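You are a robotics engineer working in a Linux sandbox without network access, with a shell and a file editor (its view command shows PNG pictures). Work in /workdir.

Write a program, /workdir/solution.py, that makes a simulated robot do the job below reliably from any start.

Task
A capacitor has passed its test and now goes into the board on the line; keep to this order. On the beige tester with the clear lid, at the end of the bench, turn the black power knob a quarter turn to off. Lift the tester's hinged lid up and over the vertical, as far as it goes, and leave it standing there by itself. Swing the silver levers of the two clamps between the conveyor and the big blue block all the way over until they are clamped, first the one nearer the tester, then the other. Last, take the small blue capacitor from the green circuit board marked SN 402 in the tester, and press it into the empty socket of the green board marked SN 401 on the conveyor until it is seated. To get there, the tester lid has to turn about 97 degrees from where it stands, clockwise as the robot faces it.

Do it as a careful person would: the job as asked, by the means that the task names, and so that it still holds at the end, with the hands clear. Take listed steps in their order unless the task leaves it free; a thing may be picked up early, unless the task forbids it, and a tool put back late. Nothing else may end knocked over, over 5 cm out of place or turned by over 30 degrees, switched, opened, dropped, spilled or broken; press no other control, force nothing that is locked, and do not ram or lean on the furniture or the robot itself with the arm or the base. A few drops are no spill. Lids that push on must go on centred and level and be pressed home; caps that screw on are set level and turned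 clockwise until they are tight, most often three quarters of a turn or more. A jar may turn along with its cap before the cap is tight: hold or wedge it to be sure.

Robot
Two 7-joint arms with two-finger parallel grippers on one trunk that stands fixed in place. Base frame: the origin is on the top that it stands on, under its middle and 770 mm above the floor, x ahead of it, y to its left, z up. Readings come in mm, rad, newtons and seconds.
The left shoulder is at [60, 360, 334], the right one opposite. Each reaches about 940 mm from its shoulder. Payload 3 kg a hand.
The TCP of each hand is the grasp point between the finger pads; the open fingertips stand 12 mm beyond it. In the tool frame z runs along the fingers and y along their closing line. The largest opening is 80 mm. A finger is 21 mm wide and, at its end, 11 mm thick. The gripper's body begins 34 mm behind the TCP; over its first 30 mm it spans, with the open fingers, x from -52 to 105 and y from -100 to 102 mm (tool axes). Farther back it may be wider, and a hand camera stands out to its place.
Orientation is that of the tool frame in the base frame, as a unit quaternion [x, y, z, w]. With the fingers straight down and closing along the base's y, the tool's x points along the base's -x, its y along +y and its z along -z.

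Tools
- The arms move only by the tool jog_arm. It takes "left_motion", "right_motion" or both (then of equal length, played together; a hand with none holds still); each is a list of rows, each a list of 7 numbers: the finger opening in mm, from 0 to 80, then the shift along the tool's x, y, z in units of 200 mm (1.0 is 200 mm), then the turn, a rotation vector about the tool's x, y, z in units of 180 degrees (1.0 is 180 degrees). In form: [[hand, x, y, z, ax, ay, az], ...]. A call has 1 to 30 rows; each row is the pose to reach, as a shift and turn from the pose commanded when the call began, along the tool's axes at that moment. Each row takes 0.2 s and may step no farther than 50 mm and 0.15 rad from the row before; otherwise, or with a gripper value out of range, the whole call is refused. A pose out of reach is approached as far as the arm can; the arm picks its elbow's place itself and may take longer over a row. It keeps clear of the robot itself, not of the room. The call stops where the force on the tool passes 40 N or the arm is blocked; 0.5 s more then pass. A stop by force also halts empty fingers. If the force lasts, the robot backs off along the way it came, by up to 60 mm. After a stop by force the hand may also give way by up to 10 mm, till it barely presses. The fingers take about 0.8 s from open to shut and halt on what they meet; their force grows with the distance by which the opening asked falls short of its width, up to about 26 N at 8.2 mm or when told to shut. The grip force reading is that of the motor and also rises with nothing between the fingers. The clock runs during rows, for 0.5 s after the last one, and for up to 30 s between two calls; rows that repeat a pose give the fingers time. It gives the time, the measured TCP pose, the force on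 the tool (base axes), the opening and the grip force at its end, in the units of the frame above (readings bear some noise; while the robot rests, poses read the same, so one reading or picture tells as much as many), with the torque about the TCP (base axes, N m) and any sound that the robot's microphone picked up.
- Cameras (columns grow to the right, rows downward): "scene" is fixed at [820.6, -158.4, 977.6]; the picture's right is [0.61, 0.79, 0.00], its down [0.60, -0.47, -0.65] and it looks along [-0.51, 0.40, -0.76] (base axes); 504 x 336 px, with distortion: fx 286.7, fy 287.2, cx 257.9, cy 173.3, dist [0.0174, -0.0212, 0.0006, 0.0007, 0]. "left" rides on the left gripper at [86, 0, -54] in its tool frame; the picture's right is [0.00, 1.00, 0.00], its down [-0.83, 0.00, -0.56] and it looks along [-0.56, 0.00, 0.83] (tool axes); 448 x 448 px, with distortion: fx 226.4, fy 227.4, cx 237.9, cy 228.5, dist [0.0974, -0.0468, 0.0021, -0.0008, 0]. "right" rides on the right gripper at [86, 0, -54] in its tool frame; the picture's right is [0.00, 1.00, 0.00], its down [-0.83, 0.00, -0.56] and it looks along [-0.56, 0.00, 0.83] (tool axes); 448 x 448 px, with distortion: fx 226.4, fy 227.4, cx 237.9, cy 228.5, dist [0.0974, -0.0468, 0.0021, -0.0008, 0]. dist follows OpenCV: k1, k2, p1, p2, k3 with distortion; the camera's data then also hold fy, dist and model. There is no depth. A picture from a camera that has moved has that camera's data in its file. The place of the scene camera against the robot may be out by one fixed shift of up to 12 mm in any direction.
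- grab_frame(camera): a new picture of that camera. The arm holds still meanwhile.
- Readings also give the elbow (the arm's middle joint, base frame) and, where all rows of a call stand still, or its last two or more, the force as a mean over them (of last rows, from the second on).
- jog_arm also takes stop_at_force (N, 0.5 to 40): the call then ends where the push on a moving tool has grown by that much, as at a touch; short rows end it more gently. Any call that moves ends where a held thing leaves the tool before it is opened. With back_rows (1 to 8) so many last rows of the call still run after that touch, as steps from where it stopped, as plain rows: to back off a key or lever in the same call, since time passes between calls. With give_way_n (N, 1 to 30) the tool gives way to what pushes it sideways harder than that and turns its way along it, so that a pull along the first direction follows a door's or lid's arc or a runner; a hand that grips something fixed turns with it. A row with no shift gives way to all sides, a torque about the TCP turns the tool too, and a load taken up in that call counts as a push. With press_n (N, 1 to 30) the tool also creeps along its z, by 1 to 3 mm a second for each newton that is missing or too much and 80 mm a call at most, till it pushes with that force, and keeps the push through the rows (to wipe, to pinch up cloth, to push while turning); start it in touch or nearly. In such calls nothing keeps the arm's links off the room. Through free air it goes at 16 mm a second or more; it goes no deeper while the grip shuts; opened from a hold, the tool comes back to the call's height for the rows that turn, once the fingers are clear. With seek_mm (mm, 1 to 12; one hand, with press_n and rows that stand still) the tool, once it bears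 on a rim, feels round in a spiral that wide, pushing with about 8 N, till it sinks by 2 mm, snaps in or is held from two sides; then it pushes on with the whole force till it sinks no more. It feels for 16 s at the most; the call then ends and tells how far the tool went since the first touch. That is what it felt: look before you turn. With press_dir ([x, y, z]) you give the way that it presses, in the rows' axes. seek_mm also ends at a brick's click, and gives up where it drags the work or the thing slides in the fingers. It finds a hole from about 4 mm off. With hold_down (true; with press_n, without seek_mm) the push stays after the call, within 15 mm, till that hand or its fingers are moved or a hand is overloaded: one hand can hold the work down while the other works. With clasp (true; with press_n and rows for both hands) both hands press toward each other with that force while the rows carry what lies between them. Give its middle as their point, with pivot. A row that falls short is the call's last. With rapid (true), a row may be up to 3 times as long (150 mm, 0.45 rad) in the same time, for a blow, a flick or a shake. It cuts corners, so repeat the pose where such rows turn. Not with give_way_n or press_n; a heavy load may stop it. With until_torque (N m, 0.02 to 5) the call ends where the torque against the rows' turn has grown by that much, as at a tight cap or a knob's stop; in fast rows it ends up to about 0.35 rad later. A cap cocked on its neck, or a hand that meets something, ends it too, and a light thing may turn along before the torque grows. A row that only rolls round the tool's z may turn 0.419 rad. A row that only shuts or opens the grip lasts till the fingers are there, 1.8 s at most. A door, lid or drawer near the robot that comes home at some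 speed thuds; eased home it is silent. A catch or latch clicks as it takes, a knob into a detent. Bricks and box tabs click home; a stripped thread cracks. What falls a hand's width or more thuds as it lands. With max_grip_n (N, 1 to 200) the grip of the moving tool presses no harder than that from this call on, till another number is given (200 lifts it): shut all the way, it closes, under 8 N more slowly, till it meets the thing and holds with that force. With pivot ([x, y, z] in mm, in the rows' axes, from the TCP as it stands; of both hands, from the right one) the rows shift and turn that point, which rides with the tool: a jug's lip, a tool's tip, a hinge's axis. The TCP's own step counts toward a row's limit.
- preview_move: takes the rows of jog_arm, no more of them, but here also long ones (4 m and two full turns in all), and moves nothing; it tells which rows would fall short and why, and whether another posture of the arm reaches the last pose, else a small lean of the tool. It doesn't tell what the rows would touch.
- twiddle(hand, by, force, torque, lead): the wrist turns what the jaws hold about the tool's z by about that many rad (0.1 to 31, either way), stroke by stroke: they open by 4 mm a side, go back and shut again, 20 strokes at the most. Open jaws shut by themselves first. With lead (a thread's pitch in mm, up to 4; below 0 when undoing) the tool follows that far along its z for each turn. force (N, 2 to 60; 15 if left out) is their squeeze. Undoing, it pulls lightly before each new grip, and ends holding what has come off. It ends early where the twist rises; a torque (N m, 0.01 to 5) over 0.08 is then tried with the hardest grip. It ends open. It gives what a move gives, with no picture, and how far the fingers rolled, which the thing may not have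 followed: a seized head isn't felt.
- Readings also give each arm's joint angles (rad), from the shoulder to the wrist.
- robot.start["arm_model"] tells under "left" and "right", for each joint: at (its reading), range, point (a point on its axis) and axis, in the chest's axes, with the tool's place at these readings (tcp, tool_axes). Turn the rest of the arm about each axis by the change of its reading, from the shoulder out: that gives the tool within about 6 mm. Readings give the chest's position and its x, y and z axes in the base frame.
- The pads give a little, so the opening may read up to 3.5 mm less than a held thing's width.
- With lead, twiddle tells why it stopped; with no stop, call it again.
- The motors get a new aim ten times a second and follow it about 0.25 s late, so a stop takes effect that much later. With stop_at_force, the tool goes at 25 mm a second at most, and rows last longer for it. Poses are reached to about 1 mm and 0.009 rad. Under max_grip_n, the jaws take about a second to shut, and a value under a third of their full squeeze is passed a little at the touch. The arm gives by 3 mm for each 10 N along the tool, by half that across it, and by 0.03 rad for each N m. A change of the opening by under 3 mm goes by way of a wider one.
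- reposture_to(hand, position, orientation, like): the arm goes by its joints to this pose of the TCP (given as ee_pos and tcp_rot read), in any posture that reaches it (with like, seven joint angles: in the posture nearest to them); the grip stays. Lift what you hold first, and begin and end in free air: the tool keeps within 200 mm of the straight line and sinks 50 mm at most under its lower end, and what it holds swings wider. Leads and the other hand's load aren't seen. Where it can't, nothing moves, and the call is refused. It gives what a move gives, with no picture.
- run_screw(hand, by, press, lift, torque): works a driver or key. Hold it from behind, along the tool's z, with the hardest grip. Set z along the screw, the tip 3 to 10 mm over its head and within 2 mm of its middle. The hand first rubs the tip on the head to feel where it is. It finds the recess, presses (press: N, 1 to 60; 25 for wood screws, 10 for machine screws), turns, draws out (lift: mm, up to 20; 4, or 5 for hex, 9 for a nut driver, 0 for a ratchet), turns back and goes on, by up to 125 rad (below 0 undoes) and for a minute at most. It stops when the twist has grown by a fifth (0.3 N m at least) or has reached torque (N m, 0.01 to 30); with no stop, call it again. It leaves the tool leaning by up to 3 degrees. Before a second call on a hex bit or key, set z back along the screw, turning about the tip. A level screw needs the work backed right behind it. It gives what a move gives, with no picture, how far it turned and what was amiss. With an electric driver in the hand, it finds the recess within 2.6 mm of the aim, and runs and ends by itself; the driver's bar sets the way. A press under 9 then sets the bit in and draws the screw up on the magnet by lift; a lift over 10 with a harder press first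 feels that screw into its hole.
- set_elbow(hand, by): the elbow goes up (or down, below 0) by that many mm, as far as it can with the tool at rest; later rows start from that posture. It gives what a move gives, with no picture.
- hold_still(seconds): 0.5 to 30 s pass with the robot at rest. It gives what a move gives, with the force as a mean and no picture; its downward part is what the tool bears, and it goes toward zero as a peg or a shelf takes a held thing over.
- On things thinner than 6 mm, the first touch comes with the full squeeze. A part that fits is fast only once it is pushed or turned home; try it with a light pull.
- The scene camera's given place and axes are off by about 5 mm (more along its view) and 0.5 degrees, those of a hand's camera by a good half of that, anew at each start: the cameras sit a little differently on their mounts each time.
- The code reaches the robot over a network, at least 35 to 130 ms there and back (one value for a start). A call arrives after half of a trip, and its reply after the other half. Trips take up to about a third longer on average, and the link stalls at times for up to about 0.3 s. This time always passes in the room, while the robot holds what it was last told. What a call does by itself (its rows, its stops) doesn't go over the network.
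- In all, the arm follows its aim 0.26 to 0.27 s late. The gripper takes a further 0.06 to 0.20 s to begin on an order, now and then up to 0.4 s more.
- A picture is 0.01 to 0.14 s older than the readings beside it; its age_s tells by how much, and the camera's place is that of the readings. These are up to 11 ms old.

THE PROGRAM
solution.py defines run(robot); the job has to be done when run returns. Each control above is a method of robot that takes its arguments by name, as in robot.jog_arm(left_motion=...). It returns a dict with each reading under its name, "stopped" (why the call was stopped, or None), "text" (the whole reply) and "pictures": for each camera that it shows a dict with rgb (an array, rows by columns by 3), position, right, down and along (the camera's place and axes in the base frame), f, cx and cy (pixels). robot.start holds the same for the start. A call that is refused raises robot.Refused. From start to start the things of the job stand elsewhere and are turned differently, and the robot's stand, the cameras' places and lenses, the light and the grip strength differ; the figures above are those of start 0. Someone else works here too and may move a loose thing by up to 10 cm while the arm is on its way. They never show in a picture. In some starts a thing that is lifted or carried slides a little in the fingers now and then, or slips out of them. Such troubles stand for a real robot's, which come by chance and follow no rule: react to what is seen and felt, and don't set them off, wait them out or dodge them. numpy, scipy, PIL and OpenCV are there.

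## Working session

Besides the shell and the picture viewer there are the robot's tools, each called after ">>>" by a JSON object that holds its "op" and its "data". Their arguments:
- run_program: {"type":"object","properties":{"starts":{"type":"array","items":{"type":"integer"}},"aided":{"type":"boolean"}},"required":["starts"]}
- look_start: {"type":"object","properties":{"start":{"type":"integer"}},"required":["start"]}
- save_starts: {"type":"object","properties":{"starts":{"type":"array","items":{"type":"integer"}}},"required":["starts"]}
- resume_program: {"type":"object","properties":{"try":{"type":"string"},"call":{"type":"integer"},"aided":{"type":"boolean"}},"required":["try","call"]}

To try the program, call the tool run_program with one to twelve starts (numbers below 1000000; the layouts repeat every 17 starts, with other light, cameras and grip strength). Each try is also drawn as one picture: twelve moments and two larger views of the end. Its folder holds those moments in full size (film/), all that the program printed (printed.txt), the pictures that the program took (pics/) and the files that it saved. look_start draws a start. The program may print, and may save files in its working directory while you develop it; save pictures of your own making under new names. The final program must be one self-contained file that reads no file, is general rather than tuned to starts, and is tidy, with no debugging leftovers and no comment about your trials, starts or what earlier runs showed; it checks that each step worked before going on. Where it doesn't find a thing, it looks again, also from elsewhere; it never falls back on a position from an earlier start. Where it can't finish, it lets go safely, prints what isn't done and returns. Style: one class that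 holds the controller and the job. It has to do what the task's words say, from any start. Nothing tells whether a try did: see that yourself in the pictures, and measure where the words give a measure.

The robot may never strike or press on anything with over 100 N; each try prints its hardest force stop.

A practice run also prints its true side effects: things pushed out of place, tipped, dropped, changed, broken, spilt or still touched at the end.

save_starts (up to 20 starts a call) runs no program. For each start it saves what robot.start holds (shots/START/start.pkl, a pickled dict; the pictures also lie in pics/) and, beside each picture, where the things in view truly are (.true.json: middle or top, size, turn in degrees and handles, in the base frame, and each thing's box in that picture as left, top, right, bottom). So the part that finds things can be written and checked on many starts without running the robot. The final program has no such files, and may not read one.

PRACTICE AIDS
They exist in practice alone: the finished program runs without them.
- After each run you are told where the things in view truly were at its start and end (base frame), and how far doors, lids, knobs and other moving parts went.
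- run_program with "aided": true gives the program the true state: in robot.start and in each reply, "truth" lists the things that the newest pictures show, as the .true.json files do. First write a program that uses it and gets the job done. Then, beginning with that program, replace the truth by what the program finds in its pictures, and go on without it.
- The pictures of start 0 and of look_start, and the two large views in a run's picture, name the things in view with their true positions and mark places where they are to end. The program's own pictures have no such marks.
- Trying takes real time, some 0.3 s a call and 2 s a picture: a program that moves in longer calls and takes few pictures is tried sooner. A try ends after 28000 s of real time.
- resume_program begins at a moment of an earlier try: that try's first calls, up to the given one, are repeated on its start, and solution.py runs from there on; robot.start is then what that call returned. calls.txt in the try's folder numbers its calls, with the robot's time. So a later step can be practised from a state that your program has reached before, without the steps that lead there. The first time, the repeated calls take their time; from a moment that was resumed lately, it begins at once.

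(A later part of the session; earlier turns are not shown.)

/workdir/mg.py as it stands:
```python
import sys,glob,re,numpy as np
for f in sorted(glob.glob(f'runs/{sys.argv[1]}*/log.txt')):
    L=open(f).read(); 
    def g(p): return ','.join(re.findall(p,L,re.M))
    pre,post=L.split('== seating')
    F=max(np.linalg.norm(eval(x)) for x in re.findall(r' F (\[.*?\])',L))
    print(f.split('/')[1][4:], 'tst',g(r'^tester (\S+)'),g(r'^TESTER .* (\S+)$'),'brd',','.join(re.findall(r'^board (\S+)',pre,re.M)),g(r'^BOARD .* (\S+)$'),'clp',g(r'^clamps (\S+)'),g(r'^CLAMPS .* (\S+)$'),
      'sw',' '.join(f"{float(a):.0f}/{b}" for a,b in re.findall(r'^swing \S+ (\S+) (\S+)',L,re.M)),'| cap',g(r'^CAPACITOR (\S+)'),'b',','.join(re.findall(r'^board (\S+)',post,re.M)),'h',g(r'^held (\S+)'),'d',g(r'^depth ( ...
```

>>> {"op": "run_program", "data": {"starts": [51,52,53,54,55,56,57,58,59,60,61,63]}}

```text
start 51: the program ran to its end; ended at 237 s after 119 calls; force stops 0; side effects: none; picture: runs/036_start51/film.png
truly, at the start (base frame, mm): tester power switch middle [45.0, 800.0, 70.0], turned to 90.0 degrees (shut 0.0, open 90.0); tester lid middle [200.0, 710.0, 94.0], turned to -0.0 degrees (shut 0.0, open 100.0); left swing clamp middle [664.0, 151.0, 199.0], turned to 0.0 degrees (shut 0.0, open 58.0); right swing clamp middle [664.0, 23.0, 198.0], turned to 0.0 degrees (shut 0.0, open 58.0); blue capacitor middle [60.0, 710.0, 73.0], turned -90.0 degrees; board SN 401 socket top [574.0, 74.0, 157.0], turned -90.0 degrees; circuit board middle [574.0, 74.0, 159.0], turned -90.0 degrees; board carrier middle [574.0, 74.0, 156.0], turned -90.0 degrees; circuit board middle [60.0, 710.0, 64.0], turned -90.0 degrees; test button middle [48.0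, 615.0, 65.0], slid to -0.0 (shut 0.0, open 3.0)
truly, at the end (base frame, mm): tester power switch middle [45.0, 800.0, 70.0], turned to 0.0 degrees (shut 0.0, open 90.0); tester lid middle [326.0, 710.0, 152.0], turned to 100.0 degrees (shut 0.0, open 100.0); left swing clamp middle [644.0, 137.0, 199.0], turned to 58.0 degrees (shut 0.0, open 58.0); right swing clamp middle [644.0, 9.0, 198.0], turned to 58.0 degrees (shut 0.0, open 58.0); blue capacitor middle [573.0, 73.0, 168.0], turned -90.0 degrees; board SN 401 socket top [573.0, 73.0, 157.0], turned -90.0 degrees; left clamp piston middle [618.0, 142.0, 169.0], slid to 1.6 (shut 0.0, open 4.0); left socket contact middle [573.0, 100.0, 159.0], slid to 0.5 (shut 0.0, open 2.0); circuit board middle [573.0, 73.0, 159.0], turned -90.0 degrees; right clamp piston middle [618.0, 15.0, 169.0], slid to 1.6 (shut 0.0, open 4.0); board carrier middle [574.0, 73.0, 156.0], turned -90.0 degrees; board carrier middle [574.0, -426.0, 156.0], turned -90.0 degrees; small pin header middle [675.0, -358.0, 165.0], turned -115.0 degrees; small pin header middle [678.0, -382.0, 165.0], turned -68.0 degrees; small pin header middle [675.0, -430.0, 165.0], turned -74.0 degrees; small pin header middle [681.0, -406.0, 165.0], turned -71.0 degrees
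truly, parts that move: tester power switch turns from 0 (shut) to 90 (open) degrees: 90 at the start, -0 to 90 on the way, 0 at the end; tester lid turns from 0 (shut) to 100 (open) degrees: -0 at the start, -0 to 100 on the way, 100 at the end; left swing clamp turns from 0 (shut) to 58 (open) degrees: 0 at the start, 0 to 58 on the way, 58 at the end; right swing clamp turns from 0 (shut) to 58 (open) degrees: 0 at the start, 0 to 58 on the way, 58 at the end; test button slides from 0 (shut) to 3 (open) mm: -0 at the start, -0 to -0 on the way, -0 at the end; left socket contact slides from 0 (shut) to 2 (open) mm: -0 at the start, -0 to 0.5 on the way, 0.5 at the end; left clamp piston slides from 0 (shut) to 4 (open) mm: -0 at the start, -0 to 1.6 on the way, 1.6 at the end; right socket contact slides from 0 (shut) to 2 (open) mm: -0 at the start, -0 to 0.5 on the way, 0.5 at the end
The job is done.

start 52: the program ran to its end; ended at 382 s after 117 calls; force stops 0; side effects: none; picture: runs/036_start52/film.png
truly, at the start (base frame, mm): tester power switch middle [-5.0, 800.0, 70.0], turned to 90.0 degrees (shut 0.0, open 90.0); tester lid middle [150.0, 710.0, 94.0], turned to -0.0 degrees (shut 0.0, open 100.0); left swing clamp middle [614.0, 151.0, 199.0], turned to 0.0 degrees (shut 0.0, open 58.0); right swing clamp middle [614.0, 23.0, 198.0], turned to 0.0 degrees (shut 0.0, open 58.0); blue capacitor middle [-3.0, 710.0, 73.0], turned -90.0 degrees; board SN 401 socket top [524.0, 74.0, 157.0], turned -90.0 degrees; circuit board middle [524.0, 74.0, 159.0], turned -90.0 degrees; board carrier middle [524.0, 74.0, 156.0], turned -90.0 degrees; circuit board middle [-3.0, 710.0, 64.0], turned -90.0 degrees; test button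 middle [-2.0, 615.0, 65.0], slid to -0.0 (shut 0.0, open 3.0); board tester plug middle [288.0, 980.0, 95.0], turned -90.0 degrees
truly, at the end (base frame, mm): tester power switch middle [-5.0, 800.0, 70.0], turned to -0.0 degrees (shut 0.0, open 90.0); tester lid middle [276.0, 710.0, 152.0], turned to 100.0 degrees (shut 0.0, open 100.0); left swing clamp middle [594.0, 137.0, 199.0], turned to 58.0 degrees (shut 0.0, open 58.0); right swing clamp middle [594.0, 9.0, 198.0], turned to 58.0 degrees (shut 0.0, open 58.0); blue capacitor middle [523.0, 74.0, 168.0], turned -91.0 degrees; board SN 401 socket top [523.0, 74.0, 157.0], turned -91.0 degrees; left clamp piston middle [568.0, 142.0, 169.0], slid to 1.6 (shut 0.0, open 4.0); left socket contact middle [524.0, 100.0, 159.0], slid to 0.5 (shut 0.0, open 2.0); circuit board middle [523.0, 74.0, 159.0], turned -91.0 degrees; board carrier middle [524.0, 73.0, 156.0], turned -90.0 degrees; right clamp piston middle [568.0, 15.0, 169.0], slid to 1.6 (shut 0.0, open 4.0); board carrier middle [524.0, -426.0, 156.0], turned -90.0 degrees; small pin header middle [625.0, -358.0, 165.0], turned -115.0 degrees; small pin header middle [628.0, -382.0, 165.0], turned -68.0 degrees; small pin header middle [631.0, -406.0, 165.0], turned -71.0 degrees; small pin header middle [625.0, -430.0, 165.0], turned -74.0 degrees
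truly, parts that move: tester power switch turns from 0 (shut) to 90 (open) degrees: 90 at the start, -0 to 90 on the way, -0 at the end; tester lid turns from 0 (shut) to 100 (open) degrees: -0 at the start, -0 to 100 on the way, 100 at the end; left swing clamp turns from 0 (shut) to 58 (open) degrees: 0 at the start, 0 to 58 on the way, 58 at the end; right swing clamp turns from 0 (shut) to 58 (open) degrees: 0 at the start, 0 to 58 on the way, 58 at the end; test button slides from 0 (shut) to 3 (open) mm: -0 at the start, -0 to -0 on the way, -0 at the end; left socket contact slides from 0 (shut) to 2 (open) mm: -0 at the start, -0 to 0.5 on the way, 0.5 at the end; left clamp piston slides from 0 (shut) to 4 (open) mm: -0 at the start, -0 to 1.6 on the way, 1.6 at the end; right socket contact slides from 0 (shut) to 2 (open) mm: -0 at the start, -0 to 0.5 on the way, 0.5 at the end
The job is done.

start 53: the program ran to its end; ended at 403 s after 121 calls; force stops 0; side effects: none; picture: runs/036_start53/film.png
truly, at the start (base frame, mm): tester power switch middle [45.0, 800.0, 70.0], turned to 90.0 degrees (shut 0.0, open 90.0); tester lid middle [200.0, 710.0, 94.0], turned to -0.0 degrees (shut 0.0, open 100.0); left swing clamp middle [664.0, 151.0, 199.0], turned to 0.0 degrees (shut 0.0, open 58.0); right swing clamp middle [664.0, 23.0, 198.0], turned to 0.0 degrees (shut 0.0, open 58.0); blue capacitor middle [42.0, 710.0, 73.0], turned -90.0 degrees; board SN 401 socket top [574.0, 74.0, 157.0], turned -90.0 degrees; circuit board middle [574.0, 74.0, 159.0], turned -90.0 degrees; board carrier middle [574.0, 74.0, 156.0], turned -90.0 degrees; circuit board middle [42.0, 710.0, 64.0], turned -90.0 degrees; test button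 middle [48.0, 615.0, 65.0], slid to -0.0 (shut 0.0, open 3.0)
truly, at the end (base frame, mm): tester power switch middle [45.0, 800.0, 70.0], turned to 0.0 degrees (shut 0.0, open 90.0); tester lid middle [326.0, 710.0, 152.0], turned to 100.0 degrees (shut 0.0, open 100.0); left swing clamp middle [644.0, 137.0, 199.0], turned to 58.0 degrees (shut 0.0, open 58.0); right swing clamp middle [644.0, 9.0, 198.0], turned to 58.0 degrees (shut 0.0, open 58.0); blue capacitor middle [573.0, 73.0, 168.0], turned -90.0 degrees; board SN 401 socket top [574.0, 73.0, 157.0], turned -90.0 degrees; left clamp piston middle [618.0, 142.0, 169.0], slid to 1.6 (shut 0.0, open 4.0); circuit board middle [574.0, 73.0, 159.0], turned -90.0 degrees; right clamp piston middle [618.0, 15.0, 169.0], slid to 1.6 (shut 0.0, open 4.0); board carrier middle [574.0, 73.0, 156.0], turned -90.0 degrees; board carrier middle [574.0, -426.0, 156.0], turned -90.0 degrees; small pin header middle [675.0, -358.0, 165.0], turned -115.0 degrees; small pin header middle [678.0, -382.0, 165.0], turned -68.0 degrees; small pin header middle [675.0, -430.0, 165.0], turned -74.0 degrees; small pin header middle [681.0, -406.0, 165.0], turned -71.0 degrees; small pin header middle [704.0, -362.0, 165.0], turned -77.0 degrees
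truly, parts that move: tester power switch turns from 0 (shut) to 90 (open) degrees: 90 at the start, -0 to 90 on the way, 0 at the end; tester lid turns from 0 (shut) to 100 (open) degrees: -0 at the start, -0 to 100 on the way, 100 at the end; left swing clamp turns from 0 (shut) to 58 (open) degrees: 0 at the start, 0 to 58 on the way, 58 at the end; right swing clamp turns from 0 (shut) to 58 (open) degrees: 0 at the start, 0 to 58 on the way, 58 at the end; test button slides from 0 (shut) to 3 (open) mm: -0 at the start, -0 to -0 on the way, -0 at the end; lamp switch turns from 0 (shut) to 90 (open) degrees: 0 at the start, 0 to 0 on the way, 0 at the end; left socket contact slides from 0 (shut) to 2 (open) mm: -0 at the start, -0 to 0.5 on the way, 0.4 at the end; left clamp piston slides from 0 (shut) to 4 (open) mm: -0 at the start, -0 to 1.6 on the way, 1.6 at the end
The job is done.

start 54: the program ran to its end; ended at 234 s after 116 calls; force stops 0; side effects: none; picture: runs/036_start54/film.png
truly, at the start (base frame, mm): tester power switch middle [-5.0, 800.0, 70.0], turned to 90.0 degrees (shut 0.0, open 90.0); tester lid middle [150.0, 710.0, 94.0], turned to -0.0 degrees (shut 0.0, open 100.0); left swing clamp middle [614.0, 151.0, 199.0], turned to 0.0 degrees (shut 0.0, open 58.0); right swing clamp middle [614.0, 23.0, 198.0], turned to 0.0 degrees (shut 0.0, open 58.0); blue capacitor middle [19.0, 710.0, 73.0], turned -90.0 degrees; board SN 401 socket top [524.0, 74.0, 157.0], turned -90.0 degrees; circuit board middle [524.0, 74.0, 159.0], turned -90.0 degrees; board carrier middle [524.0, 74.0, 156.0], turned -90.0 degrees; board carrier middle [524.0, 609.0, 156.0], turned -90.0 degrees
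truly, at the end (base frame, mm): tester power switch middle [-5.0, 800.0, 70.0], turned to 0.0 degrees (shut 0.0, open 90.0); tester lid middle [276.0, 710.0, 152.0], turned to 100.0 degrees (shut 0.0, open 100.0); left swing clamp middle [594.0, 137.0, 199.0], turned to 58.0 degrees (shut 0.0, open 58.0); right swing clamp middle [594.0, 9.0, 198.0], turned to 58.0 degrees (shut 0.0, open 58.0); blue capacitor middle [523.0, 73.0, 168.0], turned -90.0 degrees; board SN 401 socket top [524.0, 73.0, 157.0], turned -90.0 degrees; left clamp piston middle [568.0, 142.0, 169.0], slid to 1.6 (shut 0.0, open 4.0); circuit board middle [524.0, 73.0, 159.0], turned -90.0 degrees; right clamp piston middle [568.0, 15.0, 169.0], slid to 1.6 (shut 0.0, open 4.0); board carrier middle [524.0, 73.0, 156.0], turned -90.0 degrees; board carrier middle [524.0, -426.0, 156.0], turned -90.0 degrees; small pin header middle [625.0, -358.0, 165.0], turned -115.0 degrees; small pin header middle [628.0, -382.0, 165.0], turned -68.0 degrees; small pin header middle [631.0, -406.0, 165.0], turned -71.0 degrees; small pin header middle [625.0, -430.0, 165.0], turned -74.0 degrees; small pin header middle [654.0, -362.0, 165.0], turned -77.0 degrees
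truly, parts that move: tester power switch turns from 0 (shut) to 90 (open) degrees: 90 at the start, -0 to 90 on the way, 0 at the end; tester lid turns from 0 (shut) to 100 (open) degrees: -0 at the start, -0 to 100 on the way, 100 at the end; left swing clamp turns from 0 (shut) to 58 (open) degrees: 0 at the start, 0 to 58 on the way, 58 at the end; right swing clamp turns from 0 (shut) to 58 (open) degrees: 0 at the start, 0 to 58 on the way, 58 at the end; test button slides from 0 (shut) to 3 (open) mm: -0 at the start, -0 to -0 on the way, -0 at the end; left socket contact slides from 0 (shut) to 2 (open) mm: -0 at the start, -0 to 0.5 on the way, 0.5 at the end; left clamp piston slides from 0 (shut) to 4 (open) mm: -0 at the start, -0 to 1.6 on the way, 1.6 at the end; right socket contact slides from 0 (shut) to 2 (open) mm: -0 at the start, -0 to 0.5 on the way, 0.5 at the end
The job is done.

start 55: the program ran to its end; ended at 226 s after 110 calls; force stops 0; side effects: none; picture: runs/036_start55/film.png
truly, at the start (base frame, mm): tester power switch middle [-5.0, 800.0, 70.0], turned to 90.0 degrees (shut 0.0, open 90.0); tester lid middle [150.0, 710.0, 94.0], turned to -0.0 degrees (shut 0.0, open 100.0); left swing clamp middle [614.0, 151.0, 199.0], turned to 0.0 degrees (shut 0.0, open 58.0); right swing clamp middle [614.0, 23.0, 198.0], turned to 0.0 degrees (shut 0.0, open 58.0); blue capacitor middle [-9.0, 710.0, 74.0], turned -90.0 degrees; board SN 401 socket top [524.0, 74.0, 157.0], turned -90.0 degrees; circuit board middle [524.0, 74.0, 159.0], turned -90.0 degrees; board carrier middle [524.0, 74.0, 156.0], turned -90.0 degrees; circuit board middle [-9.0, 710.0, 64.0], turned -90.0 degrees; test button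 middle [-2.0, 615.0, 65.0], slid to -0.0 (shut 0.0, open 3.0); board tester plug middle [288.0, 980.0, 95.0], turned -90.0 degrees; board tester cord middle [157.0, 936.0, 10.0]
truly, at the end (base frame, mm): tester power switch middle [-5.0, 800.0, 70.0], turned to 0.0 degrees (shut 0.0, open 90.0); tester lid middle [276.0, 710.0, 152.0], turned to 100.0 degrees (shut 0.0, open 100.0); left swing clamp middle [594.0, 137.0, 199.0], turned to 58.0 degrees (shut 0.0, open 58.0); right swing clamp middle [594.0, 9.0, 198.0], turned to 58.0 degrees (shut 0.0, open 58.0); blue capacitor middle [524.0, 72.0, 168.0], turned -90.0 degrees; board SN 401 socket top [524.0, 72.0, 157.0], turned -90.0 degrees; left clamp piston middle [568.0, 142.0, 169.0], slid to 1.6 (shut 0.0, open 4.0); circuit board middle [524.0, 72.0, 159.0], turned -90.0 degrees; right clamp piston middle [568.0, 15.0, 169.0], slid to 1.6 (shut 0.0, open 4.0); board carrier middle [524.0, 73.0, 156.0], turned -90.0 degrees; board carrier middle [524.0, -426.0, 156.0], turned -90.0 degrees; small pin header middle [625.0, -358.0, 165.0], turned -115.0 degrees; small pin header middle [628.0, -382.0, 165.0], turned -68.0 degrees; small pin header middle [631.0, -406.0, 165.0], turned -71.0 degrees; small pin header middle [625.0, -430.0, 165.0], turned -74.0 degrees; small pin header middle [654.0, -362.0, 165.0], turned -77.0 degrees
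truly, parts that move: tester power switch turns from 0 (shut) to 90 (open) degrees: 90 at the start, -0 to 90 on the way, 0 at the end; tester lid turns from 0 (shut) to 100 (open) degrees: -0 at the start, -0 to 100 on the way, 100 at the end; left swing clamp turns from 0 (shut) to 58 (open) degrees: 0 at the start, 0 to 58 on the way, 58 at the end; right swing clamp turns from 0 (shut) to 58 (open) degrees: 0 at the start, 0 to 58 on the way, 58 at the end; test button slides from 0 (shut) to 3 (open) mm: -0 at the start, -0 to -0 on the way, -0 at the end; left socket contact slides from 0 (shut) to 2 (open) mm: -0 at the start, -0 to 0.5 on the way, 0.4 at the end; left clamp piston slides from 0 (shut) to 4 (open) mm: -0 at the start, -0 to 1.6 on the way, 1.6 at the end; right socket contact slides from 0 (shut) to 2 (open) mm: -0 at the start, -0 to 0.5 on the way, 0.5 at the end
The job is done.

start 56: the program ran to its end; ended at 422 s after 126 calls; force stops 0; side effects: none; picture: runs/036_start56/film.png
truly, at the start (base frame, mm): tester power switch middle [45.0, 750.0, 70.0], turned to 90.0 degrees (shut 0.0, open 90.0); tester lid middle [200.0, 660.0, 94.0], turned to -0.0 degrees (shut 0.0, open 100.0); left swing clamp middle [664.0, 101.0, 199.0], turned to 0.0 degrees (shut 0.0, open 58.0); right swing clamp middle [664.0, -27.0, 198.0], turned to 0.0 degrees (shut 0.0, open 58.0); blue capacitor middle [42.0, 660.0, 73.0], turned -90.0 degrees; board SN 401 socket top [574.0, 24.0, 157.0], turned -90.0 degrees; circuit board middle [574.0, 24.0, 159.0], turned -90.0 degrees; board carrier middle [574.0, 24.0, 156.0], turned -90.0 degrees; circuit board middle [42.0, 660.0, 64.0], turned -90.0 degrees; test button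 middle [48.0, 565.0, 65.0], slid to -0.0 (shut 0.0, open 3.0); board tester plug middle [338.0, 930.0, 95.0], turned -90.0 degrees; board tester cord middle [207.0, 886.0, 10.0]
truly, at the end (base frame, mm): tester power switch middle [45.0, 750.0, 70.0], turned to 0.0 degrees (shut 0.0, open 90.0); tester lid middle [326.0, 660.0, 152.0], turned to 100.0 degrees (shut 0.0, open 100.0); left swing clamp middle [644.0, 87.0, 199.0], turned to 58.0 degrees (shut 0.0, open 58.0); right swing clamp middle [644.0, -41.0, 198.0], turned to 58.0 degrees (shut 0.0, open 58.0); blue capacitor middle [574.0, 23.0, 168.0], turned -90.0 degrees; board SN 401 socket top [575.0, 23.0, 157.0], turned -90.0 degrees; left clamp piston middle [618.0, 92.0, 169.0], slid to 1.6 (shut 0.0, open 4.0); circuit board middle [575.0, 23.0, 159.0], turned -90.0 degrees; right clamp piston middle [618.0, -35.0, 169.0], slid to 1.6 (shut 0.0, open 4.0); board carrier middle [574.0, 23.0, 156.0], turned -90.0 degrees; board carrier middle [574.0, -476.0, 156.0], turned -90.0 degrees; small pin header middle [675.0, -408.0, 165.0], turned -115.0 degrees; small pin header middle [678.0, -432.0, 165.0], turned -68.0 degrees; small pin header middle [681.0, -456.0, 165.0], turned -71.0 degrees; small pin header middle [675.0, -480.0, 165.0], turned -74.0 degrees; small pin header middle [704.0, -412.0, 165.0], turned -77.0 degrees
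truly, parts that move: tester power switch turns from 0 (shut) to 90 (open) degrees: 90 at the start, -0 to 90 on the way, 0 at the end; tester lid turns from 0 (shut) to 100 (open) degrees: -0 at the start, -0 to 100 on the way, 100 at the end; left swing clamp turns from 0 (shut) to 58 (open) degrees: 0 at the start, 0 to 58 on the way, 58 at the end; right swing clamp turns from 0 (shut) to 58 (open) degrees: 0 at the start, 0 to 58 on the way, 58 at the end; test button slides from 0 (shut) to 3 (open) mm: -0 at the start, -0 to -0 on the way, -0 at the end; lamp switch turns from 0 (shut) to 90 (open) degrees: 0 at the start, 0 to 0 on the way, 0 at the end; left socket contact slides from 0 (shut) to 2 (open) mm: -0 at the start, -0 to 0.5 on the way, 0.5 at the end; left clamp piston slides from 0 (shut) to 4 (open) mm: -0 at the start, -0 to 1.6 on the way, 1.6 at the end
The job is done.

start 57: the program ran to its end; ended at 375 s after 113 calls; force stops 0; side effects: none; picture: runs/036_start57/film.png
truly, at the start (base frame, mm): tester power switch middle [-5.0, 800.0, 70.0], turned to 90.0 degrees (shut 0.0, open 90.0); tester lid middle [150.0, 710.0, 94.0], turned to -0.0 degrees (shut 0.0, open 100.0); left swing clamp middle [614.0, 151.0, 199.0], turned to 0.0 degrees (shut 0.0, open 58.0); right swing clamp middle [614.0, 23.0, 198.0], turned to 0.0 degrees (shut 0.0, open 58.0); blue capacitor middle [-15.0, 710.0, 73.0], turned -90.0 degrees; board SN 401 socket top [524.0, 74.0, 157.0], turned -90.0 degrees; circuit board middle [524.0, 74.0, 159.0], turned -90.0 degrees; board carrier middle [524.0, 74.0, 156.0], turned -90.0 degrees; circuit board middle [-15.0, 710.0, 64.0], turned -90.0 degrees; test button middle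 [-2.0, 615.0, 65.0], slid to -0.0 (shut 0.0, open 3.0)
truly, at the end (base frame, mm): tester power switch middle [-5.0, 800.0, 70.0], turned to -0.0 degrees (shut 0.0, open 90.0); tester lid middle [276.0, 710.0, 152.0], turned to 100.0 degrees (shut 0.0, open 100.0); left swing clamp middle [594.0, 137.0, 199.0], turned to 58.0 degrees (shut 0.0, open 58.0); right swing clamp middle [594.0, 9.0, 198.0], turned to 58.0 degrees (shut 0.0, open 58.0); blue capacitor middle [523.0, 74.0, 168.0], turned -90.0 degrees; board SN 401 socket top [524.0, 74.0, 157.0], turned -90.0 degrees; left clamp piston middle [568.0, 142.0, 169.0], slid to 1.6 (shut 0.0, open 4.0); circuit board middle [524.0, 74.0, 159.0], turned -90.0 degrees; board carrier middle [524.0, 73.0, 156.0], turned -90.0 degrees; right clamp piston middle [568.0, 15.0, 169.0], slid to 1.6 (shut 0.0, open 4.0); board carrier middle [524.0, -426.0, 156.0], turned -90.0 degrees; small pin header middle [625.0, -358.0, 165.0], turned -115.0 degrees; small pin header middle [628.0, -382.0, 165.0], turned -68.0 degrees; small pin header middle [631.0, -406.0, 165.0], turned -71.0 degrees; small pin header middle [625.0, -430.0, 165.0], turned -74.0 degrees; small pin header middle [654.0, -362.0, 165.0], turned -77.0 degrees
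truly, parts that move: tester power switch turns from 0 (shut) to 90 (open) degrees: 90 at the start, -0 to 90 on the way, -0 at the end; tester lid turns from 0 (shut) to 100 (open) degrees: -0 at the start, -0 to 100 on the way, 100 at the end; left swing clamp turns from 0 (shut) to 58 (open) degrees: 0 at the start, 0 to 58 on the way, 58 at the end; right swing clamp turns from 0 (shut) to 58 (open) degrees: 0 at the start, 0 to 58 on the way, 58 at the end; test button slides from 0 (shut) to 3 (open) mm: -0 at the start, -0 to -0 on the way, -0 at the end; lamp switch turns from 0 (shut) to 90 (open) degrees: 0 at the start, 0 to 0 on the way, 0 at the end; left socket contact slides from 0 (shut) to 2 (open) mm: -0 at the start, -0 to 0.5 on the way, 0.5 at the end; left clamp piston slides from 0 (shut) to 4 (open) mm: -0 at the start, -0 to 1.6 on the way, 1.6 at the end
The job is done.

start 58: the program ran to its end; ended at 376 s after 115 calls; force stops 0; side effects: none; picture: runs/036_start58/film.png
truly, at the start (base frame, mm): tester power switch middle [-5.0, 800.0, 70.0], turned to 90.0 degrees (shut 0.0, open 90.0); tester lid middle [150.0, 710.0, 94.0], turned to -0.0 degrees (shut 0.0, open 100.0); left swing clamp middle [614.0, 151.0, 199.0], turned to 0.0 degrees (shut 0.0, open 58.0); right swing clamp middle [614.0, 23.0, 198.0], turned to 0.0 degrees (shut 0.0, open 58.0); blue capacitor middle [23.0, 710.0, 73.0], turned -90.0 degrees; board SN 401 socket top [524.0, 74.0, 157.0], turned -90.0 degrees; circuit board middle [524.0, 74.0, 159.0], turned -90.0 degrees; board carrier middle [524.0, 74.0, 156.0], turned -90.0 degrees; circuit board middle [23.0, 710.0, 64.0], turned -90.0 degrees; test button middle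 [-2.0, 615.0, 65.0], slid to -0.0 (shut 0.0, open 3.0); board tester plug middle [288.0, 980.0, 95.0], turned -90.0 degrees; board tester cord middle [157.0, 936.0, 10.0]
truly, at the end (base frame, mm): tester power switch middle [-5.0, 800.0, 70.0], turned to 0.0 degrees (shut 0.0, open 90.0); tester lid middle [276.0, 710.0, 152.0], turned to 100.0 degrees (shut 0.0, open 100.0); left swing clamp middle [594.0, 137.0, 199.0], turned to 58.0 degrees (shut 0.0, open 58.0); right swing clamp middle [594.0, 9.0, 198.0], turned to 58.0 degrees (shut 0.0, open 58.0); blue capacitor middle [524.0, 74.0, 168.0], turned -90.0 degrees; board SN 401 socket top [525.0, 74.0, 157.0], turned -90.0 degrees; left clamp piston middle [568.0, 142.0, 169.0], slid to 1.6 (shut 0.0, open 4.0); circuit board middle [525.0, 74.0, 159.0], turned -90.0 degrees; right clamp piston middle [568.0, 15.0, 169.0], slid to 1.6 (shut 0.0, open 4.0); board carrier middle [524.0, 73.0, 156.0], turned -90.0 degrees; board carrier middle [524.0, -426.0, 156.0], turned -90.0 degrees; small pin header middle [625.0, -358.0, 165.0], turned -115.0 degrees; small pin header middle [628.0, -382.0, 165.0], turned -68.0 degrees; small pin header middle [625.0, -430.0, 165.0], turned -74.0 degrees; small pin header middle [631.0, -406.0, 165.0], turned -71.0 degrees; small pin header middle [654.0, -362.0, 165.0], turned -77.0 degrees
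truly, parts that move: tester power switch turns from 0 (shut) to 90 (open) degrees: 90 at the start, -0 to 90 on the way, 0 at the end; tester lid turns from 0 (shut) to 100 (open) degrees: -0 at the start, -0 to 100 on the way, 100 at the end; left swing clamp turns from 0 (shut) to 58 (open) degrees: 0 at the start, 0 to 58 on the way, 58 at the end; right swing clamp turns from 0 (shut) to 58 (open) degrees: 0 at the start, 0 to 58 on the way, 58 at the end; test button slides from 0 (shut) to 3 (open) mm: -0 at the start, -0 to -0 on the way, -0 at the end; lamp switch turns from 0 (shut) to 90 (open) degrees: 0 at the start, 0 to 0 on the way, 0 at the end; main switch turns from 0 (shut) to 90 (open) degrees: 90 at the start, 90 to 90 on the way, 90 at the end; left clamp piston slides from 0 (shut) to 4 (open) mm: -0 at the start, -0 to 1.6 on the way, 1.6 at the end
The job is done.

start 59: the program ran to its end; ended at 380 s after 112 calls; force stops 0; side effects: none; picture: runs/036_start59/film.png
truly, at the start (base frame, mm): tester power switch middle [-5.0, 800.0, 70.0], turned to 90.0 degrees (shut 0.0, open 90.0); tester lid middle [150.0, 710.0, 94.0], turned to -0.0 degrees (shut 0.0, open 100.0); left swing clamp middle [614.0, 151.0, 199.0], turned to 0.0 degrees (shut 0.0, open 58.0); right swing clamp middle [614.0, 23.0, 198.0], turned to 0.0 degrees (shut 0.0, open 58.0); blue capacitor middle [-16.0, 710.0, 73.0], turned -90.0 degrees; board SN 401 socket top [524.0, 74.0, 157.0], turned -90.0 degrees; circuit board middle [524.0, 74.0, 159.0], turned -90.0 degrees; board carrier middle [524.0, 74.0, 156.0], turned -90.0 degrees; circuit board middle [-16.0, 710.0, 64.0], turned -90.0 degrees; test button middle [-2.0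, 615.0, 65.0], slid to -0.0 (shut 0.0, open 3.0)
truly, at the end (base frame, mm): tester power switch middle [-5.0, 800.0, 70.0], turned to 0.0 degrees (shut 0.0, open 90.0); tester lid middle [276.0, 710.0, 152.0], turned to 100.0 degrees (shut 0.0, open 100.0); left swing clamp middle [594.0, 137.0, 199.0], turned to 58.0 degrees (shut 0.0, open 58.0); right swing clamp middle [594.0, 9.0, 198.0], turned to 58.0 degrees (shut 0.0, open 58.0); blue capacitor middle [524.0, 73.0, 168.0], turned -90.0 degrees; board SN 401 socket top [525.0, 73.0, 157.0], turned -90.0 degrees; left clamp piston middle [568.0, 142.0, 169.0], slid to 1.6 (shut 0.0, open 4.0); circuit board middle [525.0, 73.0, 159.0], turned -90.0 degrees; right clamp piston middle [568.0, 15.0, 169.0], slid to 1.6 (shut 0.0, open 4.0); board carrier middle [524.0, 73.0, 156.0], turned -90.0 degrees; board carrier middle [524.0, -426.0, 156.0], turned -90.0 degrees; small pin header middle [625.0, -358.0, 165.0], turned -115.0 degrees; small pin header middle [628.0, -382.0, 165.0], turned -68.0 degrees; small pin header middle [631.0, -406.0, 165.0], turned -71.0 degrees; small pin header middle [625.0, -430.0, 165.0], turned -74.0 degrees; small pin header middle [654.0, -362.0, 165.0], turned -77.0 degrees
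truly, parts that move: tester power switch turns from 0 (shut) to 90 (open) degrees: 90 at the start, -0 to 90 on the way, 0 at the end; tester lid turns from 0 (shut) to 100 (open) degrees: -0 at the start, -0 to 100 on the way, 100 at the end; left swing clamp turns from 0 (shut) to 58 (open) degrees: 0 at the start, 0 to 58 on the way, 58 at the end; right swing clamp turns from 0 (shut) to 58 (open) degrees: 0 at the start, 0 to 58 on the way, 58 at the end; test button slides from 0 (shut) to 3 (open) mm: -0 at the start, -0 to -0 on the way, -0 at the end; lamp switch turns from 0 (shut) to 90 (open) degrees: 0 at the start, 0 to 0 on the way, 0 at the end; main switch turns from 0 (shut) to 90 (open) degrees: 90 at the start, 90 to 90 on the way, 90 at the end; left socket contact slides from 0 (shut) to 2 (open) mm: -0 at the start, -0 to 0.5 on the way, 0.4 at the end
The job is done.

start 60: the program ran to its end; ended at 231 s after 112 calls; force stops 0; side effects: none; picture: runs/036_start60/film.png
truly, at the start (base frame, mm): tester power switch middle [-5.0, 800.0, 70.0], turned to 90.0 degrees (shut 0.0, open 90.0); tester lid middle [150.0, 710.0, 94.0], turned to -0.0 degrees (shut 0.0, open 100.0); left swing clamp middle [614.0, 151.0, 199.0], turned to 0.0 degrees (shut 0.0, open 58.0); right swing clamp middle [614.0, 23.0, 198.0], turned to 0.0 degrees (shut 0.0, open 58.0); blue capacitor middle [33.0, 710.0, 74.0], turned -90.0 degrees; board SN 401 socket top [524.0, 74.0, 157.0], turned -90.0 degrees; circuit board middle [524.0, 74.0, 159.0], turned -90.0 degrees; board carrier middle [524.0, 74.0, 156.0], turned -90.0 degrees; circuit board middle [33.0, 710.0, 64.0], turned -90.0 degrees; test button middle [-2.0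, 615.0, 65.0], slid to -0.0 (shut 0.0, open 3.0)
truly, at the end (base frame, mm): tester power switch middle [-5.0, 800.0, 70.0], turned to 0.0 degrees (shut 0.0, open 90.0); tester lid middle [276.0, 710.0, 152.0], turned to 100.0 degrees (shut 0.0, open 100.0); left swing clamp middle [594.0, 137.0, 199.0], turned to 58.0 degrees (shut 0.0, open 58.0); right swing clamp middle [594.0, 9.0, 198.0], turned to 58.0 degrees (shut 0.0, open 58.0); blue capacitor middle [524.0, 75.0, 168.0], turned -90.0 degrees; board SN 401 socket top [524.0, 75.0, 157.0], turned -90.0 degrees; left clamp piston middle [568.0, 142.0, 169.0], slid to 1.6 (shut 0.0, open 4.0); circuit board middle [524.0, 75.0, 159.0], turned -90.0 degrees; board carrier middle [524.0, 73.0, 156.0], turned -90.0 degrees; right clamp piston middle [568.0, 15.0, 169.0], slid to 1.6 (shut 0.0, open 4.0); board carrier middle [524.0, -426.0, 156.0], turned -90.0 degrees; small pin header middle [625.0, -358.0, 165.0], turned -115.0 degrees; small pin header middle [628.0, -382.0, 165.0], turned -68.0 degrees; small pin header middle [631.0, -406.0, 165.0], turned -71.0 degrees; small pin header middle [625.0, -430.0, 165.0], turned -74.0 degrees; small pin header middle [654.0, -362.0, 165.0], turned -77.0 degrees
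truly, parts that move: tester power switch turns from 0 (shut) to 90 (open) degrees: 90 at the start, 0 to 90 on the way, 0 at the end; tester lid turns from 0 (shut) to 100 (open) degrees: -0 at the start, -0 to 100 on the way, 100 at the end; left swing clamp turns from 0 (shut) to 58 (open) degrees: 0 at the start, 0 to 58 on the way, 58 at the end; right swing clamp turns from 0 (shut) to 58 (open) degrees: 0 at the start, 0 to 58 on the way, 58 at the end; test button slides from 0 (shut) to 3 (open) mm: -0 at the start, -0 to -0 on the way, -0 at the end; main switch turns from 0 (shut) to 90 (open) degrees: 90 at the start, 90 to 90 on the way, 90 at the end; left socket contact slides from 0 (shut) to 2 (open) mm: -0 at the start, -0 to 0.5 on the way, 0.5 at the end; left clamp piston slides from 0 (shut) to 4 (open) mm: -0 at the start, -0 to 1.6 on the way, 1.6 at the end
The job is done.

start 61: the program ran to its end; ended at 411 s after 124 calls; force stops 0; side effects: none; picture: runs/036_start61/film.png
truly, at the start (base frame, mm): tester power switch middle [45.0, 800.0, 70.0], turned to 90.0 degrees (shut 0.0, open 90.0); tester lid middle [200.0, 710.0, 94.0], turned to -0.0 degrees (shut 0.0, open 100.0); left swing clamp middle [664.0, 151.0, 199.0], turned to 0.0 degrees (shut 0.0, open 58.0); right swing clamp middle [664.0, 23.0, 198.0], turned to 0.0 degrees (shut 0.0, open 58.0); blue capacitor middle [35.0, 710.0, 73.0], turned -90.0 degrees; board SN 401 socket top [574.0, 74.0, 157.0], turned -90.0 degrees; circuit board middle [574.0, 74.0, 159.0], turned -90.0 degrees; board carrier middle [574.0, 74.0, 156.0], turned -90.0 degrees; circuit board middle [35.0, 710.0, 64.0], turned -90.0 degrees; test button middle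 [48.0, 615.0, 65.0], slid to -0.0 (shut 0.0, open 3.0)
truly, at the end (base frame, mm): tester power switch middle [45.0, 800.0, 70.0], turned to 0.0 degrees (shut 0.0, open 90.0); tester lid middle [326.0, 710.0, 152.0], turned to 100.0 degrees (shut 0.0, open 100.0); left swing clamp middle [644.0, 137.0, 199.0], turned to 58.0 degrees (shut 0.0, open 58.0); right swing clamp middle [644.0, 9.0, 198.0], turned to 58.0 degrees (shut 0.0, open 58.0); blue capacitor middle [574.0, 73.0, 168.0], turned -90.0 degrees; board SN 401 socket top [575.0, 73.0, 157.0], turned -90.0 degrees; left clamp piston middle [618.0, 142.0, 169.0], slid to 1.6 (shut 0.0, open 4.0); circuit board middle [575.0, 73.0, 159.0], turned -90.0 degrees; board carrier middle [574.0, 73.0, 156.0], turned -90.0 degrees; right clamp piston middle [618.0, 15.0, 169.0], slid to 1.6 (shut 0.0, open 4.0); board carrier middle [574.0, -426.0, 156.0], turned -90.0 degrees; small pin header middle [675.0, -358.0, 165.0], turned -115.0 degrees; small pin header middle [678.0, -382.0, 165.0], turned -68.0 degrees; small pin header middle [675.0, -430.0, 165.0], turned -74.0 degrees; small pin header middle [681.0, -406.0, 165.0], turned -71.0 degrees; lamp switch middle [330.0, -495.0, 65.0], turned to 0.0 degrees (shut 0.0, open 90.0)
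truly, parts that move: tester power switch turns from 0 (shut) to 90 (open) degrees: 90 at the start, -0 to 90 on the way, 0 at the end; tester lid turns from 0 (shut) to 100 (open) degrees: -0 at the start, -0 to 100 on the way, 100 at the end; left swing clamp turns from 0 (shut) to 58 (open) degrees: 0 at the start, 0 to 58 on the way, 58 at the end; right swing clamp turns from 0 (shut) to 58 (open) degrees: 0 at the start, 0 to 58 on the way, 58 at the end; test button slides from 0 (shut) to 3 (open) mm: -0 at the start, -0 to -0 on the way, -0 at the end; lamp switch turns from 0 (shut) to 90 (open) degrees: 0 at the start, 0 to 0 on the way, 0 at the end; main switch turns from 0 (shut) to 90 (open) degrees: 90 at the start, 90 to 90 on the way, 90 at the end; left socket contact slides from 0 (shut) to 2 (open) mm: -0 at the start, -0 to 0.5 on the way, 0.4 at the end
The job is done.

start 63: the program ran to its end; ended at 372 s after 113 calls; force stops 0; side effects: none; picture: runs/036_start63/film.png
truly, at the start (base frame, mm): tester power switch middle [45.0, 800.0, 70.0], turned to 90.0 degrees (shut 0.0, open 90.0); tester lid middle [200.0, 710.0, 94.0], turned to -0.0 degrees (shut 0.0, open 100.0); left swing clamp middle [664.0, 151.0, 199.0], turned to 0.0 degrees (shut 0.0, open 58.0); right swing clamp middle [664.0, 23.0, 198.0], turned to 0.0 degrees (shut 0.0, open 58.0); blue capacitor middle [67.0, 710.0, 73.0], turned -90.0 degrees; board SN 401 socket top [574.0, 74.0, 157.0], turned -90.0 degrees; circuit board middle [574.0, 74.0, 159.0], turned -90.0 degrees; board carrier middle [574.0, 74.0, 156.0], turned -90.0 degrees; circuit board middle [67.0, 710.0, 64.0], turned -90.0 degrees; test button middle [48.0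, 615.0, 65.0], slid to -0.0 (shut 0.0, open 3.0)
truly, at the end (base frame, mm): tester power switch middle [45.0, 800.0, 70.0], turned to 0.0 degrees (shut 0.0, open 90.0); tester lid middle [326.0, 710.0, 152.0], turned to 100.0 degrees (shut 0.0, open 100.0); left swing clamp middle [644.0, 137.0, 199.0], turned to 58.0 degrees (shut 0.0, open 58.0); right swing clamp middle [644.0, 9.0, 198.0], turned to 58.0 degrees (shut 0.0, open 58.0); blue capacitor middle [574.0, 73.0, 168.0], turned -90.0 degrees; board SN 401 socket top [575.0, 73.0, 157.0], turned -90.0 degrees; left clamp piston middle [618.0, 142.0, 169.0], slid to 1.6 (shut 0.0, open 4.0); circuit board middle [575.0, 73.0, 159.0], turned -90.0 degrees; right clamp piston middle [618.0, 15.0, 169.0], slid to 1.6 (shut 0.0, open 4.0); board carrier middle [574.0, 73.0, 156.0], turned -90.0 degrees; board carrier middle [574.0, -426.0, 156.0], turned -90.0 degrees; small pin header middle [675.0, -358.0, 165.0], turned -115.0 degrees; small pin header middle [678.0, -382.0, 165.0], turned -68.0 degrees; small pin header middle [675.0, -430.0, 165.0], turned -74.0 degrees; small pin header middle [681.0, -406.0, 165.0], turned -71.0 degrees; lamp switch middle [330.0, -495.0, 65.0], turned to 0.0 degrees (shut 0.0, open 90.0)
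truly, parts that move: tester power switch turns from 0 (shut) to 90 (open) degrees: 90 at the start, -0 to 90 on the way, 0 at the end; tester lid turns from 0 (shut) to 100 (open) degrees: -0 at the start, -0 to 100 on the way, 100 at the end; left swing clamp turns from 0 (shut) to 58 (open) degrees: 0 at the start, 0 to 58 on the way, 58 at the end; right swing clamp turns from 0 (shut) to 58 (open) degrees: 0 at the start, 0 to 58 on the way, 58 at the end; test button slides from 0 (shut) to 3 (open) mm: -0 at the start, -0 to -0 on the way, -0 at the end; lamp switch turns from 0 (shut) to 90 (open) degrees: 0 at the start, 0 to 0 on the way, 0 at the end; left socket contact slides from 0 (shut) to 2 (open) mm: -0 at the start, -0 to 0.5 on the way, 0.4 at the end; left clamp piston slides from 0 (shut) to 4 (open) mm: -0 at the start, -0 to 1.6 on the way, 1.6 at the end
The job is done.
```

```bash
cd /workdir && cp -r dev bak/dev_036 && python3 mg.py 036 | cut -c1-260; grep -c ELBOW runs/036_*/log.txt
```

```text
start51 tst 0.99 0.94 brd 0.88,0.92 0.92 clp 0.88 0.96 sw -90/1.0 -0/1.0 0/0.96 100/0.99 -59/1.0 -1/1.0 -59/0.84 -2/0.73 | cap 0.94,0.96 b 0.72,0.67 h 0.87,1.0 d -0.17 top -0.19 F12
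start52 tst 0.87 0.91 brd 0.5,0.94,0.94 0.92 clp 0.85 0.93 sw -91/1.0 1/1.0 0/0.96 100/0.95 -60/1.0 -2/1.0 -61/0.86 -1/0.68 | cap 0.97,0.98 b 0.84,0.68 h 0.85,0.92 d 0.3 top -0.15 F12
start53 tst 0.96 0.92 brd 0.21,0.94,0.94 0.93 clp 0.89 0.96 sw -90/1.0 1/0.92 0/0.95 100/0.8 -59/1.0 -1/1.0 -60/0.84 -3/1.0 | cap 0.95,0.95 b 0.84,0.71 h 0.87,1.0 d 0.2 top 0.15 F12
start54 tst 0.42,0.9 0.92 brd 0.65,0.94 0.93 clp 0.9 0.97 sw -91/1.0 -1/1.0 0/0.96 100/0.99 -59/1.0 -5/0.91 -59/0.89 -3/0.95 | cap 0.94,1.0 b 0.83,0.7 h 0.87,0.98 d -0.0 top 0.3 F13
start55 tst 0.89 0.87 brd 0.93,0.94 0.93 clp 0.88 0.96 sw -90/1.0 1/0.92 0/0.96 100/0.99 -59/1.0 -0/0.77 -59/0.91 -2/1.0 | cap 0.83,0.94 b 0.8,0.63 h 0.85,1.0 d -0.1 top -0.58 F12
start56 tst 0.98 0.91 brd 0.31,0.94,0.94 0.93 clp 0.84 0.94 sw -91/1.0 2/1.0 0/0.96 100/0.99 -60/1.0 -4/0.91 -60/0.82 -1/1.0 | cap 0.97,0.97 b 0.85,0.72 h 0.87,1.0 d -0.34 top -0.48 F13 TEXT
start57 tst 0.85 0.88 brd 0.93,0.94 0.94 clp 0.85 0.95 sw -90/1.0 0/1.0 0/0.95 100/0.97 -59/1.0 -2/1.0 -60/0.93 -3/1.0 | cap 0.96,0.93 b 0.88,0.83 h 0.87,1.0 d 0.1 top 0.05 F11
start58 tst 0.84 0.91 brd 0.92,0.94 0.92 clp 0.85 0.95 sw -90/1.0 2/1.0 0/0.96 100/0.93 -59/1.0 -2/1.0 -60/0.89 -2/1.0 | cap 0.98,0.95 b 0.82,0.73 h 0.87,1.0 d 0.47 top -0.89 F12
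start59 tst 0.91 0.89 brd 0.31,0.94,0.94 0.94 clp 0.89 0.96 sw -91/1.0 0/1.0 0/0.94 100/0.97 -59/1.0 -1/1.0 -59/0.82 -2/1.0 | cap 0.93,0.96 b 0.81,0.6 h 0.96,1.0 d 0.23 top -0.01 F13 TEXT
start60 tst 0.82 0.9 brd 0.93,0.94 0.91 clp 0.85 0.91 sw -91/1.0 0/0.92 0/0.95 100/0.89 -59/1.0 -2/1.0 -61/0.84 -2/1.0 | cap 0.86,0.93 b 0.86,0.74 h 0.86,1.0 d 0.1 top -0.41 F12
start61 tst 0.99 0.9 brd 0.52,0.93,0.94 0.92 clp 0.87 0.96 sw -90/1.0 1/1.0 0/0.91 100/0.97 -59/1.0 -2/1.0 -59/0.82 -3/1.0 | cap 0.94,0.93 b 0.79,0.65 h 0.88,1.0 d -0.13 top 0.14 F15 TEXT
start63 tst 0.98 0.94 brd 0.83,0.94 0.93 clp 0.88 0.96 sw -90/1.0 -0/1.0 0/0.97 100/0.99 -59/1.0 -2/1.0 -60/0.98 -3/1.0 | cap 0.93,0.93 b 0.85,0.75 h 0.92,0.93 d -0.11 top 0.13 F14
runs/036_start51/log.txt:0
runs/036_start52/log.txt:0
runs/036_start53/log.txt:0
runs/036_start54/log.txt:0
runs/036_start55/log.txt:0
runs/036_start56/log.txt:2
runs/036_start57/log.txt:0
runs/036_start58/log.txt:0
runs/036_start59/log.txt:0
runs/036_start60/log.txt:0
runs/036_start61/log.txt:0
runs/036_start63/log.txt:1
```

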